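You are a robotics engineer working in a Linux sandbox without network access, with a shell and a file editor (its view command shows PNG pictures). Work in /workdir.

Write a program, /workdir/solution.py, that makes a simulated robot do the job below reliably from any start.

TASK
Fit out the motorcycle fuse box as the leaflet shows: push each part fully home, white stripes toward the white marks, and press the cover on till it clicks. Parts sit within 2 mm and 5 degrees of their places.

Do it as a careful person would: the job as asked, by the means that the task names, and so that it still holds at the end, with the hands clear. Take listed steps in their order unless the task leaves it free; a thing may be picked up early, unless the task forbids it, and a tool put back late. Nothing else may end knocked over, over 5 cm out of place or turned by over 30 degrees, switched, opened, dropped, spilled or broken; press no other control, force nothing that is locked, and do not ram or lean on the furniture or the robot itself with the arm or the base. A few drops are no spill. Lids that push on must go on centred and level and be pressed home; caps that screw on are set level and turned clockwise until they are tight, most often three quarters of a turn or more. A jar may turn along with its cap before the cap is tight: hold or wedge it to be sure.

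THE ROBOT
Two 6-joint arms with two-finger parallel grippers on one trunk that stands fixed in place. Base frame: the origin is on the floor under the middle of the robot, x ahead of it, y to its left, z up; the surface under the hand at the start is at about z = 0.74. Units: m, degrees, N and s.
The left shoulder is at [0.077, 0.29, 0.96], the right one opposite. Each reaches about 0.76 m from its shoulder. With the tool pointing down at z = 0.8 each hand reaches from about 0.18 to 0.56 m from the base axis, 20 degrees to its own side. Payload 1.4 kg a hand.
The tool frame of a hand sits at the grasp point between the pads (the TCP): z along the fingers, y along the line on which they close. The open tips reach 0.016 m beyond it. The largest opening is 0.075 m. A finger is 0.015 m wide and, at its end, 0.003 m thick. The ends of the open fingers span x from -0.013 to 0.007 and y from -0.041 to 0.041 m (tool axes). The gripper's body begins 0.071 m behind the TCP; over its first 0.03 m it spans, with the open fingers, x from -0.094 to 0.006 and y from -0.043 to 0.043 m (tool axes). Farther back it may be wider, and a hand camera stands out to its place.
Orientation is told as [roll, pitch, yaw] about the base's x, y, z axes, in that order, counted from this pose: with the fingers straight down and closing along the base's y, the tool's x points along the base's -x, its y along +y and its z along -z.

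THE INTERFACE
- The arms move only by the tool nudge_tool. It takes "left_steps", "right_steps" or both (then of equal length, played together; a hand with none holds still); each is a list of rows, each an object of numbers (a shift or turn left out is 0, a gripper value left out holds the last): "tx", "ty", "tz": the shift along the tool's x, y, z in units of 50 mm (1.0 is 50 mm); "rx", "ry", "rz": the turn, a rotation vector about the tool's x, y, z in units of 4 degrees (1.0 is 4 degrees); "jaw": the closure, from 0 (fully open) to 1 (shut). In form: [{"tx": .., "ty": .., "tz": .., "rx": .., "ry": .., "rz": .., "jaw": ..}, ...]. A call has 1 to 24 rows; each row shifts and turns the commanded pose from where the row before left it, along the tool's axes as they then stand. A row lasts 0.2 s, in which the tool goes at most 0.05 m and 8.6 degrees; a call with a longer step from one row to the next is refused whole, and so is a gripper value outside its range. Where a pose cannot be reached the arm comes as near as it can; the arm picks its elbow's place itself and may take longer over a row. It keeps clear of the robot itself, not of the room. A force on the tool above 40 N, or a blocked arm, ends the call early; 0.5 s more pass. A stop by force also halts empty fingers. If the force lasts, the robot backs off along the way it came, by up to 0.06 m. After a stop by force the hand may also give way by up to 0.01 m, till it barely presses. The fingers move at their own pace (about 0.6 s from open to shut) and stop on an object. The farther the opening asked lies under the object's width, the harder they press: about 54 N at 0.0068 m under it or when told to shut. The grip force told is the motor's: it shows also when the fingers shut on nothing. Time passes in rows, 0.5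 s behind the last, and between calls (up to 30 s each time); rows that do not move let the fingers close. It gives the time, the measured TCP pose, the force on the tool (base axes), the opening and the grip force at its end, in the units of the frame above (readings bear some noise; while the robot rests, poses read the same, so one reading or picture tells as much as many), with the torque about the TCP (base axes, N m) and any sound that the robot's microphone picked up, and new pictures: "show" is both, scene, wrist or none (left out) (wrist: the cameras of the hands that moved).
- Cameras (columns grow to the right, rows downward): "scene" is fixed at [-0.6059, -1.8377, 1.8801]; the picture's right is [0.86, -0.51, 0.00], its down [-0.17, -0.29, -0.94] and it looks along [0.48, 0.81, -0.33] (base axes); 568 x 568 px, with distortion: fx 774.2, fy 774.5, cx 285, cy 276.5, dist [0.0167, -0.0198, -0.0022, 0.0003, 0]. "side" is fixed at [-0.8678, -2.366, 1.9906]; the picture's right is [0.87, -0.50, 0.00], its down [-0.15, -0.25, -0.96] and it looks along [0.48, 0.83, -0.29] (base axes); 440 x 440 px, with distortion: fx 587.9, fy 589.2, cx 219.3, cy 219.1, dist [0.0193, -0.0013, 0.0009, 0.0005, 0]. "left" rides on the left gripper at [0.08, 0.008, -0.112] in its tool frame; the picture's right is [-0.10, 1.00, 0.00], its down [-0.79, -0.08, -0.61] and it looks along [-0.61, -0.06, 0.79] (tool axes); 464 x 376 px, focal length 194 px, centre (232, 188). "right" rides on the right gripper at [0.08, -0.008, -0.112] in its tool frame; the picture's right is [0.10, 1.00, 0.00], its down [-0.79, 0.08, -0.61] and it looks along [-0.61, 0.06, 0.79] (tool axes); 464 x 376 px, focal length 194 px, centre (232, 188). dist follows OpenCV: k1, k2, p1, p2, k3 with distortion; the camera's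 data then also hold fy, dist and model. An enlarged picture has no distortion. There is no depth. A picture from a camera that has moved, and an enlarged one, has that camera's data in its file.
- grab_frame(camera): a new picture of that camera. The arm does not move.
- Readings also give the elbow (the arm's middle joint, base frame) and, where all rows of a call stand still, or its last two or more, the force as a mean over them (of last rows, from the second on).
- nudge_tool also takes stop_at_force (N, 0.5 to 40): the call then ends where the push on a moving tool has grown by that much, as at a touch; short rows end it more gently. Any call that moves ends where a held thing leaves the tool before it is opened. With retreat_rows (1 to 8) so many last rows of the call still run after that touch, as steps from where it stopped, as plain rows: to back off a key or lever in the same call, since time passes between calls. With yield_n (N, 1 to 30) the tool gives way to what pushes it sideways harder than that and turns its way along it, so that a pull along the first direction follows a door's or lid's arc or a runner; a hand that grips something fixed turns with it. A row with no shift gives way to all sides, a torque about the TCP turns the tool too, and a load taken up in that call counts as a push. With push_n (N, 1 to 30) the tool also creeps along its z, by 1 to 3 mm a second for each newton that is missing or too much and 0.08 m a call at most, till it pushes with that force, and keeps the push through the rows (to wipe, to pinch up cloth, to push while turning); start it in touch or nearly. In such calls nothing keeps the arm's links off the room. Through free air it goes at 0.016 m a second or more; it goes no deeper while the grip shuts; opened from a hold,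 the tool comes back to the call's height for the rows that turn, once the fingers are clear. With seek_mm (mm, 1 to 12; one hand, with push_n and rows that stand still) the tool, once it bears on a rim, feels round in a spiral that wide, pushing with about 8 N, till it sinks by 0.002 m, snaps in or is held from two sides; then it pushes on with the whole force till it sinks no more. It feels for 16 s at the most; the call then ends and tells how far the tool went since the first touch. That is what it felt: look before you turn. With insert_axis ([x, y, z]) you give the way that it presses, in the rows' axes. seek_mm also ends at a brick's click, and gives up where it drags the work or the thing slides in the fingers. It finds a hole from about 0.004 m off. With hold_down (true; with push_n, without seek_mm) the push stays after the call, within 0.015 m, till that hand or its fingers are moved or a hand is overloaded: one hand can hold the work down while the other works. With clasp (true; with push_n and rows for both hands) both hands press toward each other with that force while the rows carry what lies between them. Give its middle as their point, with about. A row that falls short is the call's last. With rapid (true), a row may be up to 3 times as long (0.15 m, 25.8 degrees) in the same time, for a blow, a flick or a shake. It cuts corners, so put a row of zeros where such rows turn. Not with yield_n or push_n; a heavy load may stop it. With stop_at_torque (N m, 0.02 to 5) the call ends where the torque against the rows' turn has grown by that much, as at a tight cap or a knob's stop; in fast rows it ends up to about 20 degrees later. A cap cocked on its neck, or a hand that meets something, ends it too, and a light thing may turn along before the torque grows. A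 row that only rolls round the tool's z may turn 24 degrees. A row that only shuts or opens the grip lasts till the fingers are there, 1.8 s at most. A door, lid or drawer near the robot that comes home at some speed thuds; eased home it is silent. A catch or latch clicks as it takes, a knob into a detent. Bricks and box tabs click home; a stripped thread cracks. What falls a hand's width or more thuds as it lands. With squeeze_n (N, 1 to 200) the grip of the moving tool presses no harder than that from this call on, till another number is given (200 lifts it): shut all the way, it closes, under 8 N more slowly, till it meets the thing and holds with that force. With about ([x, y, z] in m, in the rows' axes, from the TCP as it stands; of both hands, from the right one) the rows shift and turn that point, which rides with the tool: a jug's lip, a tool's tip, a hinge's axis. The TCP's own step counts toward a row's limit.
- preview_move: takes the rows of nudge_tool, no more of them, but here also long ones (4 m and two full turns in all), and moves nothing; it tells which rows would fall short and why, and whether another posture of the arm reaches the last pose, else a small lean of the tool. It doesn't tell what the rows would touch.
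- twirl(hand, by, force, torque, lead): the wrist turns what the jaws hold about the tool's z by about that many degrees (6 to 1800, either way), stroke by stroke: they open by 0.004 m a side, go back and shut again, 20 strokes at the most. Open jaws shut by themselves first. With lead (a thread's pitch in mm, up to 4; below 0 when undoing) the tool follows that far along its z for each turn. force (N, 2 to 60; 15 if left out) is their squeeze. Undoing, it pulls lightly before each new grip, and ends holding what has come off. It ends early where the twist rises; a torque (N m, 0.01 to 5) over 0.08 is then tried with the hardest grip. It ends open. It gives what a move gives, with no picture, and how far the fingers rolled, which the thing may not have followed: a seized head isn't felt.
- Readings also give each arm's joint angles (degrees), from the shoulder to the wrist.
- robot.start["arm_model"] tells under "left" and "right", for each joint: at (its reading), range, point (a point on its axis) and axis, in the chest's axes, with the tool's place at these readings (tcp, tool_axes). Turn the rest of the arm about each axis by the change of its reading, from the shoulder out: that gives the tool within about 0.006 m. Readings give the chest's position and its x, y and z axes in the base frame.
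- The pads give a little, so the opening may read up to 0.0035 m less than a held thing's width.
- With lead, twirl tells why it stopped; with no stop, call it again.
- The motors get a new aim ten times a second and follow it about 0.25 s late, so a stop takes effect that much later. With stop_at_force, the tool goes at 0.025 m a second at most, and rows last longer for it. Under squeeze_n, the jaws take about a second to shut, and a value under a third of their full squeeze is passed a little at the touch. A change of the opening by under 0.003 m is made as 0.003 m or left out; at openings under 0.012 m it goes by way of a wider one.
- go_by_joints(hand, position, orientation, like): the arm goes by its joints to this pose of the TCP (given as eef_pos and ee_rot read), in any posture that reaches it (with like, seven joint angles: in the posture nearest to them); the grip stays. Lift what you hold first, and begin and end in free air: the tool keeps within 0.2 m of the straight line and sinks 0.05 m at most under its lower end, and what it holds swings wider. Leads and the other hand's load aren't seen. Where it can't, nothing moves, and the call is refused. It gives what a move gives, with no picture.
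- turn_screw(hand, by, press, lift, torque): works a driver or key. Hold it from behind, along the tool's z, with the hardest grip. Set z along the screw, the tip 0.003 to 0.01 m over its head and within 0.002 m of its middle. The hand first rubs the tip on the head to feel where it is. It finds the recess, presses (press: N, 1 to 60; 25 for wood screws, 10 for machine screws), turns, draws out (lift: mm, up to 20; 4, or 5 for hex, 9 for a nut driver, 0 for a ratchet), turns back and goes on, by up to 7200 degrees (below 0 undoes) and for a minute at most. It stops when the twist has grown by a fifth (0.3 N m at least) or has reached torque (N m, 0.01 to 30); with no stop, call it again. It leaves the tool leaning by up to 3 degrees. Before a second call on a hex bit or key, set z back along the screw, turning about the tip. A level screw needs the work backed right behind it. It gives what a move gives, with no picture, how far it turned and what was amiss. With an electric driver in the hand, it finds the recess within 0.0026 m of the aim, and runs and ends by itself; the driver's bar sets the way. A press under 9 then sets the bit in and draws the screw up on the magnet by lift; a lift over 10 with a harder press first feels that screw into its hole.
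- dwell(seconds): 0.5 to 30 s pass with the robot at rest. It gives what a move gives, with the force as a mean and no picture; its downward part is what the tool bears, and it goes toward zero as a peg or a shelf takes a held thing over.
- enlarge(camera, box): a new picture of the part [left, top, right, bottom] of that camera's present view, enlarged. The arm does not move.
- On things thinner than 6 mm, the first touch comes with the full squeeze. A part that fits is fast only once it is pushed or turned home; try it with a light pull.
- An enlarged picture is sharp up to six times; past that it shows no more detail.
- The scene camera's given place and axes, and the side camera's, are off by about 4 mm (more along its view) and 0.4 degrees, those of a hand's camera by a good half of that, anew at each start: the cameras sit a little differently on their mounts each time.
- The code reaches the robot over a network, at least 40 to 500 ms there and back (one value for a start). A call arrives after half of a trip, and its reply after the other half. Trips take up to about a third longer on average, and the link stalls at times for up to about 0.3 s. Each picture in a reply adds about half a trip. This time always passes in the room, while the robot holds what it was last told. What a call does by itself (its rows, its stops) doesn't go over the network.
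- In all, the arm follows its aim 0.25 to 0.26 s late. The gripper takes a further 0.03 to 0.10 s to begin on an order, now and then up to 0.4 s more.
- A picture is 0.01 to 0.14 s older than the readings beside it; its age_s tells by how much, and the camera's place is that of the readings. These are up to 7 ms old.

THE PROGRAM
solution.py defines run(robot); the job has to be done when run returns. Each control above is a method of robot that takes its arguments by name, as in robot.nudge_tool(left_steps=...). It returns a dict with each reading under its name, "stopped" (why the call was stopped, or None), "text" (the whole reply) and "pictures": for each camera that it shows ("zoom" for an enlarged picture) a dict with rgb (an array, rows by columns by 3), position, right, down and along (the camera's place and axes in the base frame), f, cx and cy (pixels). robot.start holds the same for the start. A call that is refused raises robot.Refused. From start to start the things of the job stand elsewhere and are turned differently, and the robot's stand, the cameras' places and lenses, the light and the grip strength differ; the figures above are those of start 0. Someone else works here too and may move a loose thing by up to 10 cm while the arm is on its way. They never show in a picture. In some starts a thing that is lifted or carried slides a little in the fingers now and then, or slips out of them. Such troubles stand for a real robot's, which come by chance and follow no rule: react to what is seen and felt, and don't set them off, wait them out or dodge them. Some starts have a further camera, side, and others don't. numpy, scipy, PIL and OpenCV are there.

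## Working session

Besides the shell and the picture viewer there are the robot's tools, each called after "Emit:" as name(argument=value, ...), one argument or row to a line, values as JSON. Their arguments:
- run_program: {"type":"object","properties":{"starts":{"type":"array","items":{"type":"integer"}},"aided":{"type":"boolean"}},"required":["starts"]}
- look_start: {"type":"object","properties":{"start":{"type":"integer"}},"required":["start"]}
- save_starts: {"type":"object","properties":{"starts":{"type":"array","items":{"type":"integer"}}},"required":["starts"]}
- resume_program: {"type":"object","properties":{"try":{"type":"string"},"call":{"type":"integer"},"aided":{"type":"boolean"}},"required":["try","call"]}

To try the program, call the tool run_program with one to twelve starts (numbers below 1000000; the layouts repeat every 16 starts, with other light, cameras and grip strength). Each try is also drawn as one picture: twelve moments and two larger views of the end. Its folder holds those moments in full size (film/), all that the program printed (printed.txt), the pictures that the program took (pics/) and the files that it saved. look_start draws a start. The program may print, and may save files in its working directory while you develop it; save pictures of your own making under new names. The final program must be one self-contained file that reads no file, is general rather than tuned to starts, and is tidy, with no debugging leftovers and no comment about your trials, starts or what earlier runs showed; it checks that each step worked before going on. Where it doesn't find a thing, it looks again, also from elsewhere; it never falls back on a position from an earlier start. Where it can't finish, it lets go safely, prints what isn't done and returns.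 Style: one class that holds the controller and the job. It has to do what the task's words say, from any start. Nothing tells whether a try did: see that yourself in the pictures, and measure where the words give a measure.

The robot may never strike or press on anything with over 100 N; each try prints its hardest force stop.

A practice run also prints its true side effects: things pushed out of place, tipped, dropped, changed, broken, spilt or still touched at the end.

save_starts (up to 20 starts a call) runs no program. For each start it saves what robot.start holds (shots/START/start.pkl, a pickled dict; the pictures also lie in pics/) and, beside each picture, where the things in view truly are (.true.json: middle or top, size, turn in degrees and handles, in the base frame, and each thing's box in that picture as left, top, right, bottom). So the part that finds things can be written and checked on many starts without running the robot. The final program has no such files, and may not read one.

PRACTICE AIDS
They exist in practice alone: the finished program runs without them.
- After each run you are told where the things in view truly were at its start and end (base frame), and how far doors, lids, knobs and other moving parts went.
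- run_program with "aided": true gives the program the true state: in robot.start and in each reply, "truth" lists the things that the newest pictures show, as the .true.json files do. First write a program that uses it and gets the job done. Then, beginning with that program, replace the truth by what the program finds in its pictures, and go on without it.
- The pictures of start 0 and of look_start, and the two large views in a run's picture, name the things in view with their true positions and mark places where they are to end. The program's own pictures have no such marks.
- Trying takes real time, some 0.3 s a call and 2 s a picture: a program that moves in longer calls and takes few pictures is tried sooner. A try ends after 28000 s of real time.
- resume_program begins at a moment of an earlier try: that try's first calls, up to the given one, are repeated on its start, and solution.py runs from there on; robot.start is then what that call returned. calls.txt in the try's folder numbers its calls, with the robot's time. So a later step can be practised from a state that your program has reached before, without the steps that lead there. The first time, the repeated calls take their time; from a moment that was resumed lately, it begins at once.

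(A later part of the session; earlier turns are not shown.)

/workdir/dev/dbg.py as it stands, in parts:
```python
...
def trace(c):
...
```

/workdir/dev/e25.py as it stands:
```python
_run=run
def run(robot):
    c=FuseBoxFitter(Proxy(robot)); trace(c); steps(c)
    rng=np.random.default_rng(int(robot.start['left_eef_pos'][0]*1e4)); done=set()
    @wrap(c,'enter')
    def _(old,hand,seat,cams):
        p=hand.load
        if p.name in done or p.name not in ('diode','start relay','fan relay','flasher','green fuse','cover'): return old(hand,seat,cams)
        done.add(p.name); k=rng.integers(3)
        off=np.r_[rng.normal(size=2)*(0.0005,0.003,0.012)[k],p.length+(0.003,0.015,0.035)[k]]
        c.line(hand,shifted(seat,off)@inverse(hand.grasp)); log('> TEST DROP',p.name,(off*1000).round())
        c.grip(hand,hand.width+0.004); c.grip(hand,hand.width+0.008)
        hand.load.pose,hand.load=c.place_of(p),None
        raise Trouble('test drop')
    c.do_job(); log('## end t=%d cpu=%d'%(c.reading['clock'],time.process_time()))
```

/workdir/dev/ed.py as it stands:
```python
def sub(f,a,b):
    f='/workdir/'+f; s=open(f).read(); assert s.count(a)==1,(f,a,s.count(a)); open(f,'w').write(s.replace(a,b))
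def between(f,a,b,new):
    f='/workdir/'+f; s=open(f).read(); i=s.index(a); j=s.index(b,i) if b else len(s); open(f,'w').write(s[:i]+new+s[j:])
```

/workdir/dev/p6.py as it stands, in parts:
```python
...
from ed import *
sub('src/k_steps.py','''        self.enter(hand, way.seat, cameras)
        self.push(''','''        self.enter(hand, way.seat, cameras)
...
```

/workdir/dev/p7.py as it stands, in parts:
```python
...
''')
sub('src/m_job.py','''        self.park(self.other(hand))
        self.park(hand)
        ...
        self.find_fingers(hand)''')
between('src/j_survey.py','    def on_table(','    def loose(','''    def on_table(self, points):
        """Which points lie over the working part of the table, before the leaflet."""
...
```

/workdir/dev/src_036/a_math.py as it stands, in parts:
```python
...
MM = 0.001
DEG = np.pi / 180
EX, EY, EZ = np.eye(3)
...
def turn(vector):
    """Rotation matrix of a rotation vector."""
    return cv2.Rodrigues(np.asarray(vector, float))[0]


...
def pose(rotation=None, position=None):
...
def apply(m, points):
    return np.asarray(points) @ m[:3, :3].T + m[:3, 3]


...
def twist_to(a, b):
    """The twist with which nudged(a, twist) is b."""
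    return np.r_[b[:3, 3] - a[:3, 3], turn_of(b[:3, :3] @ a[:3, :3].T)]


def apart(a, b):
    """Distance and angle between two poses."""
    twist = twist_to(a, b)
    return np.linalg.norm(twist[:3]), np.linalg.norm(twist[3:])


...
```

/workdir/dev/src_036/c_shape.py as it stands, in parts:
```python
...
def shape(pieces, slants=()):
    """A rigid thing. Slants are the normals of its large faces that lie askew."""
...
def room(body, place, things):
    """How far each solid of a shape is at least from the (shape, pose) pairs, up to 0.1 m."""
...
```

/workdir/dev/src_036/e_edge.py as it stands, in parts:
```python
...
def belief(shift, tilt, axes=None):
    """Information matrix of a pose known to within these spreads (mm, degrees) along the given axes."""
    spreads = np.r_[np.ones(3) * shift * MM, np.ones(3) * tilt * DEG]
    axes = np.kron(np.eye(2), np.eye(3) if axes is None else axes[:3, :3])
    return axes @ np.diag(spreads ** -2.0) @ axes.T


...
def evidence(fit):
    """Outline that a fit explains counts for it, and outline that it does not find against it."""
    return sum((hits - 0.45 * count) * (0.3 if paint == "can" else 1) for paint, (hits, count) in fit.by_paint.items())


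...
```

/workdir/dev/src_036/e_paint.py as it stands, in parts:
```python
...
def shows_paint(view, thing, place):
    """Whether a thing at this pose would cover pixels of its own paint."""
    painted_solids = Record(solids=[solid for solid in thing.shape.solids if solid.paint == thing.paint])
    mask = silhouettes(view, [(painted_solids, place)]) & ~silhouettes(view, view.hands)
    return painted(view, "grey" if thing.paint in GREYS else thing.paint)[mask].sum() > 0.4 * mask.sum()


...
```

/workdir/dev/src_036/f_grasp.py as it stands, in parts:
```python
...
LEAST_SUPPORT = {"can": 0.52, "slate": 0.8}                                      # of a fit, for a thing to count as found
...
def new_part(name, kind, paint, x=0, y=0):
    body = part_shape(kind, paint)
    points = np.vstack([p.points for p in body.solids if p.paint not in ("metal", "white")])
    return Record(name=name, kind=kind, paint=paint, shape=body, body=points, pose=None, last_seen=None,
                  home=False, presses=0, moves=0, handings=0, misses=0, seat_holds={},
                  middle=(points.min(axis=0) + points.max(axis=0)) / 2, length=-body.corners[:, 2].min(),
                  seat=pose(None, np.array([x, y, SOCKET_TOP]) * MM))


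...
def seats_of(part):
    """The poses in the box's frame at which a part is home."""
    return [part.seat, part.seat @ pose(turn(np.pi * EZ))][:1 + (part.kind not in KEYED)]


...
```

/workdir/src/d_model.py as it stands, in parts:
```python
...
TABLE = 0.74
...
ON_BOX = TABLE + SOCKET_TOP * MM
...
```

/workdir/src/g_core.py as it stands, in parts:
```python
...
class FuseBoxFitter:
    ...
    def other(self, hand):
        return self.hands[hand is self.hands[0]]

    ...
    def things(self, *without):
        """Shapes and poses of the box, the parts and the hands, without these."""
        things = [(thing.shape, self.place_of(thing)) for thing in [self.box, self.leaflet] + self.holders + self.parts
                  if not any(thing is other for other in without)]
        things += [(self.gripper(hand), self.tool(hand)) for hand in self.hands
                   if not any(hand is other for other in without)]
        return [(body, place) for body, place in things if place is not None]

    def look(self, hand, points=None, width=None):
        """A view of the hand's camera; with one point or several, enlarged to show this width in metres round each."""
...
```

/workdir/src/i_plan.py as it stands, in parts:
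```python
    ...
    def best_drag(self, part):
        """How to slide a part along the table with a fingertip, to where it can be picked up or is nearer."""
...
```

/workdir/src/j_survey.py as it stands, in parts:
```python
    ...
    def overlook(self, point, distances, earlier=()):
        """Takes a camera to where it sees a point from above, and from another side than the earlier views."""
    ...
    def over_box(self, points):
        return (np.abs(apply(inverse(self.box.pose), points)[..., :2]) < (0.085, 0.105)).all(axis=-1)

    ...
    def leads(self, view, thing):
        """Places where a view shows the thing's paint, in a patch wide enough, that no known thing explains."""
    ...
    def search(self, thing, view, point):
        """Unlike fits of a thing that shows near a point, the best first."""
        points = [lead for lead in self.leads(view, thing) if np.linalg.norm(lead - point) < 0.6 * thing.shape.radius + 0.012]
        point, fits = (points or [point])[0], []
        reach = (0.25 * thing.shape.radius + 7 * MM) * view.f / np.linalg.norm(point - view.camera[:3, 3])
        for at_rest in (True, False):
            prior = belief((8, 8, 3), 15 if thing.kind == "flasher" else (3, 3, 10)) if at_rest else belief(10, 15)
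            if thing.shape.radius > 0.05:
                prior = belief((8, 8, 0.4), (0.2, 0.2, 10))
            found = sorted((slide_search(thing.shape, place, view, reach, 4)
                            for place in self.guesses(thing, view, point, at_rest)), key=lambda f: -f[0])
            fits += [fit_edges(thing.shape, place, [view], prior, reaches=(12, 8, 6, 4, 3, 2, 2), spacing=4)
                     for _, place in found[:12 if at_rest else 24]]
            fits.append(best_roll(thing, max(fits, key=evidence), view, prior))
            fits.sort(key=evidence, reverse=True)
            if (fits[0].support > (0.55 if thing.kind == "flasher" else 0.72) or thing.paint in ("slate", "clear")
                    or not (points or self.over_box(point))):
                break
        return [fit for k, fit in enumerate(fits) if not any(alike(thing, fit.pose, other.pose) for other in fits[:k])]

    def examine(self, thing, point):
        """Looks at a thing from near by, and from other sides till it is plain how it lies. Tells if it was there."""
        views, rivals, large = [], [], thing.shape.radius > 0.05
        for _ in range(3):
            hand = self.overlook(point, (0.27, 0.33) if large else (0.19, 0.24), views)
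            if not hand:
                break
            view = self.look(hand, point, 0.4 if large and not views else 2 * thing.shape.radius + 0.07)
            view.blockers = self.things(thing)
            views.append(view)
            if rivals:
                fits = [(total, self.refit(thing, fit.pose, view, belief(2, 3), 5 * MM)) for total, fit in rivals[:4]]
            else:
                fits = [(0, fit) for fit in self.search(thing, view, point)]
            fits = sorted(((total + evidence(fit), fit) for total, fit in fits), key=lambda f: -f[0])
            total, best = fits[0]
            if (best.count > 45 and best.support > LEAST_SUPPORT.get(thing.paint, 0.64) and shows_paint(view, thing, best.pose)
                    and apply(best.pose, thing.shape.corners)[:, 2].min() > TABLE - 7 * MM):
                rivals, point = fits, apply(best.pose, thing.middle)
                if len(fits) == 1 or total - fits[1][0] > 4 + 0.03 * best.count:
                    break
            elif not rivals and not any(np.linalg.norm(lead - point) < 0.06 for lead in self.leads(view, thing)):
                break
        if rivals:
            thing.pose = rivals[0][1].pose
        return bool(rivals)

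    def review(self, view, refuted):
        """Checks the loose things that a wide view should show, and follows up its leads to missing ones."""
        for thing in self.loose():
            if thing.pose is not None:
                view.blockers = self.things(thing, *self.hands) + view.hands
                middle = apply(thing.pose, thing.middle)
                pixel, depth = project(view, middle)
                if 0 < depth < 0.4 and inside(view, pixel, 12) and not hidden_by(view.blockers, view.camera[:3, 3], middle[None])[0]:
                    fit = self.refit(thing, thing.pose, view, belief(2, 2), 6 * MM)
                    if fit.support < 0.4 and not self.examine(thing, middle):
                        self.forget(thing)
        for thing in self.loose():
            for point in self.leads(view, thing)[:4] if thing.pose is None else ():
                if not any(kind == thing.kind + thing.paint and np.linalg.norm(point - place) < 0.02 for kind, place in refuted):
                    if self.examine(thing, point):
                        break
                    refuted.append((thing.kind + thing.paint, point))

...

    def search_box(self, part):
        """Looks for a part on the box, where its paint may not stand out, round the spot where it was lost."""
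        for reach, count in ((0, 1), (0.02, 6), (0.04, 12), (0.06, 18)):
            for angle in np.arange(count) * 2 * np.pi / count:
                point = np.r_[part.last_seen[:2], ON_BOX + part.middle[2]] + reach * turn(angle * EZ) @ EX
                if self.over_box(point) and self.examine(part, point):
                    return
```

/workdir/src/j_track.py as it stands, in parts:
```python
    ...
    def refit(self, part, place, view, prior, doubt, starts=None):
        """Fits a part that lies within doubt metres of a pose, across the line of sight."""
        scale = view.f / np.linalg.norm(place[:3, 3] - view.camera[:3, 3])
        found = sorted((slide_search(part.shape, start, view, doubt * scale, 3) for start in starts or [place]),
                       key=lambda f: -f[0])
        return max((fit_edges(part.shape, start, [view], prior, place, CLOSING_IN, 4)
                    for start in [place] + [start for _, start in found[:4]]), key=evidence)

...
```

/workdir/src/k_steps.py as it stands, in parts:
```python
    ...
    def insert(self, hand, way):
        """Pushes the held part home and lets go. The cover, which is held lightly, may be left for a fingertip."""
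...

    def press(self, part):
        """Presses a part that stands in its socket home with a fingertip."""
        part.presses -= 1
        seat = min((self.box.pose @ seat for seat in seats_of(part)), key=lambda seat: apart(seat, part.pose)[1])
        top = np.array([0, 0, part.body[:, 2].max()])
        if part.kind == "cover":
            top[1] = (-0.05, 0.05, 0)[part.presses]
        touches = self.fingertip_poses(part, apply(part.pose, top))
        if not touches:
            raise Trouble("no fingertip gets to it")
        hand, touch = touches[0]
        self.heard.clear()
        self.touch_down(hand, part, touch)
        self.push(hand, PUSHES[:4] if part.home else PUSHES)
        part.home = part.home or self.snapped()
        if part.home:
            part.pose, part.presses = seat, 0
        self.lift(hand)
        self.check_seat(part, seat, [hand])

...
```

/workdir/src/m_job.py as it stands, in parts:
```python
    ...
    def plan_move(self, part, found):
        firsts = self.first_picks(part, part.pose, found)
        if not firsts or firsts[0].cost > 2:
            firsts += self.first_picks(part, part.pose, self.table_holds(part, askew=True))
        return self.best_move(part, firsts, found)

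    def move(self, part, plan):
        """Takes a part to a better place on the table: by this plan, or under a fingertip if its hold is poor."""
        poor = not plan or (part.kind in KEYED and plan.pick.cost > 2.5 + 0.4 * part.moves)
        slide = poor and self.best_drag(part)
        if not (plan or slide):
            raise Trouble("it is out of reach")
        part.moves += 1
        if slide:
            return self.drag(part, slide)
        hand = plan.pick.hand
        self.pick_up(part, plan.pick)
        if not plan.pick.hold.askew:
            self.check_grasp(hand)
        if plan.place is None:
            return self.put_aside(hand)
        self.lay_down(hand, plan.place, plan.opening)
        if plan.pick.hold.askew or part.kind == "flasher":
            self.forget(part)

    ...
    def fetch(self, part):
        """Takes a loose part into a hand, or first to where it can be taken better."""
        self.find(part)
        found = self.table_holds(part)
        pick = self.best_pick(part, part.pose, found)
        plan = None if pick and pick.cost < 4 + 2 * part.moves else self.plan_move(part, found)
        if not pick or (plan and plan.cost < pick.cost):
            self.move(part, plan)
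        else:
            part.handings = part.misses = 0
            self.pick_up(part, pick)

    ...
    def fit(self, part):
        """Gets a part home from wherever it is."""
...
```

```bash
cd /workdir && for s in 149 147; do awk '/DROP cover/{f=1} f' runs/040_start$s/trace.txt | cut -c1-150 | sed -n 1,22p; echo; done
```

```text
> TEST DROP cover [41 -2 43]
!! TROUBLE @4009 cover test drop fit/carry_on/insert
  d731 find cover [805 -221] s0.79 e18 s0.12 e-14 s0.11 e-21 n53 up [0 0 1] z2 True 0s
!! TROUBLE @4040 cover it is out of reach fit/fetch/move
  d732 find cover [780 -221] s0.63 e12 n69 up [0 0 1] z18 True 1s
  d733 find cover [826 -266] s0.85 e18 s0.27 e-11 n47 up [0 0 1] z-13 True 1s
  d734 find cover [826 -266] s0.19 e-41 s0.08 e-63 n161 up [0 0 1] z2 False 1s
  d735 find cover [810 -225] s0.91 e19 s0.17 e-17 s0.07 e-21 n41 up [0 0 1] z-4 True 1s
  d736 find cover [577 -378] s0.46 e1 s0.21 e-19 n85 up [0 0 1] z10 True 1s
  d737 find cover [524 -26] s0.89 e29 s0.36 e-7 s0.10 e-26 n65 up [0 0 1] z-4 True 1s
> drag @4106 cover [544 -58 744] [-57 57 0]
> touch_down @4106 right cover [26 66 -40 46 -4 8]
  d738 track s0.88 n78 [-1.2 -2.5 -2 0.2 0.2 0.4]
  d739 track s0.85 n55 [0 -1.9 -0.9 0.2 0 0]
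  settle [0.7 1.8 10] [-2 -0.3 1] [-1.5 -0.4 0.7] [-2.3 -0.9 -0.9] [-2.1 -0.8 -0.4] [-1.3 -0.5 0.8]
  bear 11 [-8 -3 8] None
  bear 11 [1 -2 9] None
  bear 11 [0 0 1] None
  bear 0 [0 0 -1] None
  d740 find cover [805 -221] s0.92 e19 s0.06 e-11 s0.12 e-15 n42 up [0 0 1] z-2 True 1s
  d741 find cover [476 -65] s0.45 e0 s0.35 e-8 n71 up [0 0 1] z0 True 1s
  d742 find cover [496 -65] s0.83 e24 s0.34 e-9 n64 up [0 0 1] z2 True 1s

> TEST DROP cover [0 0 11]
!! TROUBLE @3896 cover test drop fit/carry_on/insert
  d694 find cover [827 -240] s0.73 e19 s0.24 e-6 n69 up [0 0 1] z10 True 1s
!! TROUBLE @3948 cover it is out of reach fit/fetch/move
  d695 find cover [856 -304] s0.09 e-25 n71 up [0 0 1] z-17 False 1s
  d696 find cover [831 185] s0.56 e9 s0.07 e-16 s0.12 e-25 n88 up [0 0 1] z10 True 0s
!! TROUBLE @4054 cover it was not found fit/fetch/find
  d697 find cover [825 -253] s0.80 e19 s0.05 e-8 n54 up [0 0 1] z6 True 1s
!! TROUBLE @4093 cover it is out of reach fit/fetch/move
  d698 find cover [822 -237] s0.60 e13 s0.40 e-1 n89 up [0 0 1] z13 True 1s
  d699 find cover [761 -22] s0.79 e19 s0.13 e-14 n57 up [0 0 1] z9 True 1s
!! TROUBLE @4186 cover it is out of reach fit/fetch/move
  d700 find cover [809 -240] s0.60 e12 s0.32 e-14 n88 up [0 0 1] z18 True 1s
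  d701 find cover [761 -13] s0.85 e19 n48 up [0 0 1] z15 True 1s
> drag @4232 cover [777 6 763] [-40 69 0]
> touch_down @4232 left cover [-21 85 -49 -17 8 -92]
  d702 track s0.95 n78 [-3.6 0 -3.8 -0.4 -0.2 0.3]
  d703 track s0.97 n72 [-1.3 0 -1.9 0.1 -0.3 -0.1]
  settle [0.3 1.2 9.1] [-0.3 1.5 -0.2] [0.4 0 1.4]
  bear 11 [-3 2 5] None
  bear 11 [2 -3 9] None
  bear 11 [0 -3 10] None
```

```bash
cd /workdir && cat > dev/t65.py <<'EOF'
import glob,re
rows=[]
for f in sorted(glob.glob('/workdir/runs/0[34][0679]_*/trace.txt')):
    if '/030_' in f: continue
    for l in open(f):
        m=re.match(r'\s+d\d+ find (cover|fuse holder|relay holder) \[(-?\d+) (-?\d+)\] s([\d.]+) e(-?\d+).* n(\d+) up.* z(-?\d+) (\w+)',l)
        if m and float(m[4])>(0.64 if m[1]=='cover' else 0.8) and int(m[6])>45 and m[8]=='True' and int(m[7])>-7: rows.append((m[1],int(m[6]),int(m[5]),float(m[4]),int(m[2]),int(m[3]),int(m[7]),f.split('/')[-2][:3]+f.split('/')[-2][-3:]))
for k in ('cover','fuse holder','relay holder'):
    r=sorted(x for x in rows if x[0]==k); print(k,len(r))
    for x in r[:26 if k=='cover' else 4]: print('  ',*x[1:])
EOF
python dev/t65.py
```

```text
cover 100
   48 19 0.85 761 -13 15 040147
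   53 18 0.79 805 -221 2 040149
   54 11 0.66 835 -246 17 040147
   54 19 0.8 825 -253 6 040147
   55 21 0.84 777 -222 11 040149
   56 21 0.84 794 -133 9 040150
   57 19 0.79 761 -22 9 040147
   58 11 0.65 826 -218 7 040149
   58 17 0.75 798 203 0 040149
   59 31 0.98 645 -383 9 040147
   64 24 0.83 496 -65 2 040149
   65 29 0.89 524 -26 -4 040149
   67 14 0.66 573 -399 0 040149
   67 35 0.97 501 -70 27 040150
   69 19 0.73 827 -240 10 040147
   71 15 0.66 823 -241 16 040147
   71 15 0.67 807 -238 22 040147
   88 17 0.65 827 -239 11 040147
   92 31 0.79 371 -40 0 039148
   93 32 0.8 379 -30 2 039148
   98 53 0.99 379 -31 -1 039148
   99 46 0.91 335 26 -1 039148
   99 50 0.96 372 -197 -2 039146
   100 21 0.66 272 -137 3 040150
   100 50 0.95 320 20 -2 039148
   101 26 0.71 423 -22 -4 040149
fuse holder 40
   139 54 0.84 566 130 -2 036115
   140 55 0.85 537 238 -3 039148
   150 64 0.88 545 219 -1 039150
   151 63 0.87 552 321 -1 039142
relay holder 42
   120 46 0.84 519 -366 -1 036123
   120 50 0.87 551 -420 2 036121
   129 68 0.98 614 -416 0 039148
   145 63 0.89 555 -281 0 037129
```

```bash
cd /workdir && grep -h "heard" runs/03[4679]_*/trace.txt | grep "^  call" | sed "s/.*\['\(heard[^']*\)'.*/\1/" | sort | uniq -c; grep -l "heard: pop" runs/03[4679]_*/trace.txt; cat > dev/p8.py <<'EOF'
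import sys; sys.path.insert(0,'dev')
from ed import *
between('src/j_survey.py','    def examine(','    def review(','''    def believable(self, thing, fit, view):
        """Whether a fit shows enough of a thing, at a place where it can be."""
        on_box = self.over_box(apply(fit.pose, thing.middle))
        fixed = [self.box] + [part for part in self.parts if part.home]
        fixed = [(other.shape, other.pose) for other in fixed if on_box and thing.kind != "cover"]
        return (fit.count > (85 if thing.large and not on_box else 45) and shows_paint(view, thing, fit.pose)
                and fit.support > LEAST_SUPPORT.get(thing.paint, 0.64) and room(thing.shape, fit.pose, fixed)[0] > -6 * MM
                and apply(fit.pose, thing.shape.corners)[:, 2].min() > TABLE - 7 * MM)

    def examine(self, thing, point):
        """Looks at a thing from near by, and from other sides till it is plain how it lies. Tells if it was there."""
        views, rivals, sightings, needed = [], [], 0, 1
        for _ in range(3):
            hand = self.overlook(point, (0.27, 0.33) if thing.large else (0.19, 0.24), views)
            if not hand:
                break
            view = self.look(hand, point, 0.4 if thing.large and not views else 2 * thing.shape.radius + 0.07)
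            view.blockers = self.things(thing)
            views.append(view)
            if rivals:
                fits = [(total, self.refit(thing, fit.pose, view, belief(2, 3), 5 * MM)) for total, fit in rivals[:4]]
            else:
                fits = [(0, fit) for fit in self.search(thing, view, point)]
            fits = sorted(((total + evidence(fit), fit) for total, fit in fits), key=lambda f: -f[0])
            total, best = fits[0]
            if self.believable(thing, best, view):
                rivals, point, sightings = fits, apply(best.pose, thing.middle), sightings + 1
                needed = 2 if self.over_box(point) else 1
                if sightings >= needed and (len(fits) == 1 or total - fits[1][0] > 4 + 0.03 * best.count):
                    break
            elif not rivals and not any(np.linalg.norm(lead - point) < 0.06 for lead in self.leads(view, thing)):
                break
        if sightings >= needed:
            thing.pose = rivals[0][1].pose
        return sightings >= needed

''')
sub('src/j_survey.py','''            if thing.shape.radius > 0.05:
                prior = belief((8, 8, 0.4), (0.2, 0.2, 10))
''','''            if thing.large:
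                prior = belief(8, (6, 3, 10)) if self.over_box(point) else belief((8, 8, 0.4), (0.2, 0.2, 10))
''')
sub('src/j_survey.py','''(0.55 if thing.kind == "flasher" else 0.72) or thing.paint in ("slate", "clear")
''','''(0.55 if thing.kind == "flasher" else 0.72) or thing.large
''')
sub('src/f_grasp.py','''home=False, presses=0, moves=0, handings=0, misses=0, seat_holds={},
''','''large=body.radius > 0.05, home=False, presses=0, moves=0, handings=0, misses=0, seat_holds={},
''')
between('src/j_survey.py','    def search_box(','                if self.over_box(point) and self.examine(part, point)','''    def search_box(self, part):
        """Looks for a part on the box, where its paint may not stand out, round the spot where it was lost."""
        for reach, count in ((0, 1), (0.02, 6), (0.04, 12), (0.06, 18)):
            for angle in np.arange(count) * 2 * np.pi / count:
                point = np.r_[part.last_seen[:2], ON_BOX + part.middle[2]] + reach * turn(angle * EZ) @ EX
''')
sub('src/m_job.py','''        slide = poor and self.best_drag(part)
''','''        slide = poor and not self.over_box(part.pose[:3, 3]) and self.best_drag(part)
''')
sub('src/m_job.py','''        plan = None if pick and pick.cost < 4 + 2 * part.moves else self.plan_move(part, found)
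        if not pick or''','''        plan = None if pick and pick.cost < 4 + 2 * part.moves else self.plan_move(part, found)
        miss = twist_to(self.nearest_seat(part), part.pose)
        if not pick and np.linalg.norm(miss[:2]) < 3 * MM and np.linalg.norm(miss[3:]) < 6 * DEG:
            part.presses = 3
        elif not pick or''')
sub('src/k_steps.py','''        seat = min((self.box.pose @ seat for seat in seats_of(part)), key=lambda seat: apart(seat, part.pose)[1])
        top = np.array([0, 0, part.body[:, 2].max()])
''','''        seat, top = self.nearest_seat(part), np.array([0, 0, part.body[:, 2].max()])
''')
sub('src/k_steps.py','''    def press(self, part):''','''    def nearest_seat(self, part):
        return min((self.box.pose @ seat for seat in seats_of(part)), key=lambda seat: apart(seat, part.pose)[1])

    def press(self, part):''')
EOF
python dev/p8.py; sed -n '/def search(/,/def believable/p' src/j_survey.py; tail -12 src/j_survey.py
```

```text
      1   call 339  ['right hand out of reach, approached as far as the arm can: row 2 (row 2: the arm would meet the other arm; short by 0.004 m and 1.0 degrees)', 'heard: snap'] [-4 -2 19] 19.0
    518 heard: snap
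      1 heard: thud
    def search(self, thing, view, point):
        """Unlike fits of a thing that shows near a point, the best first."""
        points = [lead for lead in self.leads(view, thing) if np.linalg.norm(lead - point) < 0.6 * thing.shape.radius + 0.012]
        point, fits = (points or [point])[0], []
        reach = (0.25 * thing.shape.radius + 7 * MM) * view.f / np.linalg.norm(point - view.camera[:3, 3])
        for at_rest in (True, False):
            prior = belief((8, 8, 3), 15 if thing.kind == "flasher" else (3, 3, 10)) if at_rest else belief(10, 15)
            if thing.large:
                prior = belief(8, (6, 3, 10)) if self.over_box(point) else belief((8, 8, 0.4), (0.2, 0.2, 10))
            found = sorted((slide_search(thing.shape, place, view, reach, 4)
                            for place in self.guesses(thing, view, point, at_rest)), key=lambda f: -f[0])
            fits += [fit_edges(thing.shape, place, [view], prior, reaches=(12, 8, 6, 4, 3, 2, 2), spacing=4)
                     for _, place in found[:12 if at_rest else 24]]
            fits.append(best_roll(thing, max(fits, key=evidence), view, prior))
            fits.sort(key=evidence, reverse=True)
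            if (fits[0].support > (0.55 if thing.kind == "flasher" else 0.72) or thing.large
                    or not (points or self.over_box(point))):
                break
        return [fit for k, fit in enumerate(fits) if not any(alike(thing, fit.pose, other.pose) for other in fits[:k])]

    def believable(self, thing, fit, view):
                self.review(view, refuted)
            if not unseen.any() or all(thing.pose is not None for thing in ([wanted] if wanted else self.loose())):
                return
            point = cells[(np.exp(-(distances / 0.1) ** 2) @ unseen * (unseen > 0)).argmax()]

    def search_box(self, part):
        """Looks for a part on the box, where its paint may not stand out, round the spot where it was lost."""
        for reach, count in ((0, 1), (0.02, 6), (0.04, 12), (0.06, 18)):
            for angle in np.arange(count) * 2 * np.pi / count:
                point = np.r_[part.last_seen[:2], ON_BOX + part.middle[2]] + reach * turn(angle * EZ) @ EX
                if self.over_box(point) and self.examine(part, point):
                    return
```

```bash
cd /workdir && ./mk dev/dbg.py dev/e20.py && rm -rf runs/034_* runs/036_*/pics runs/037_*/pics
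```

```text
(no output)
```

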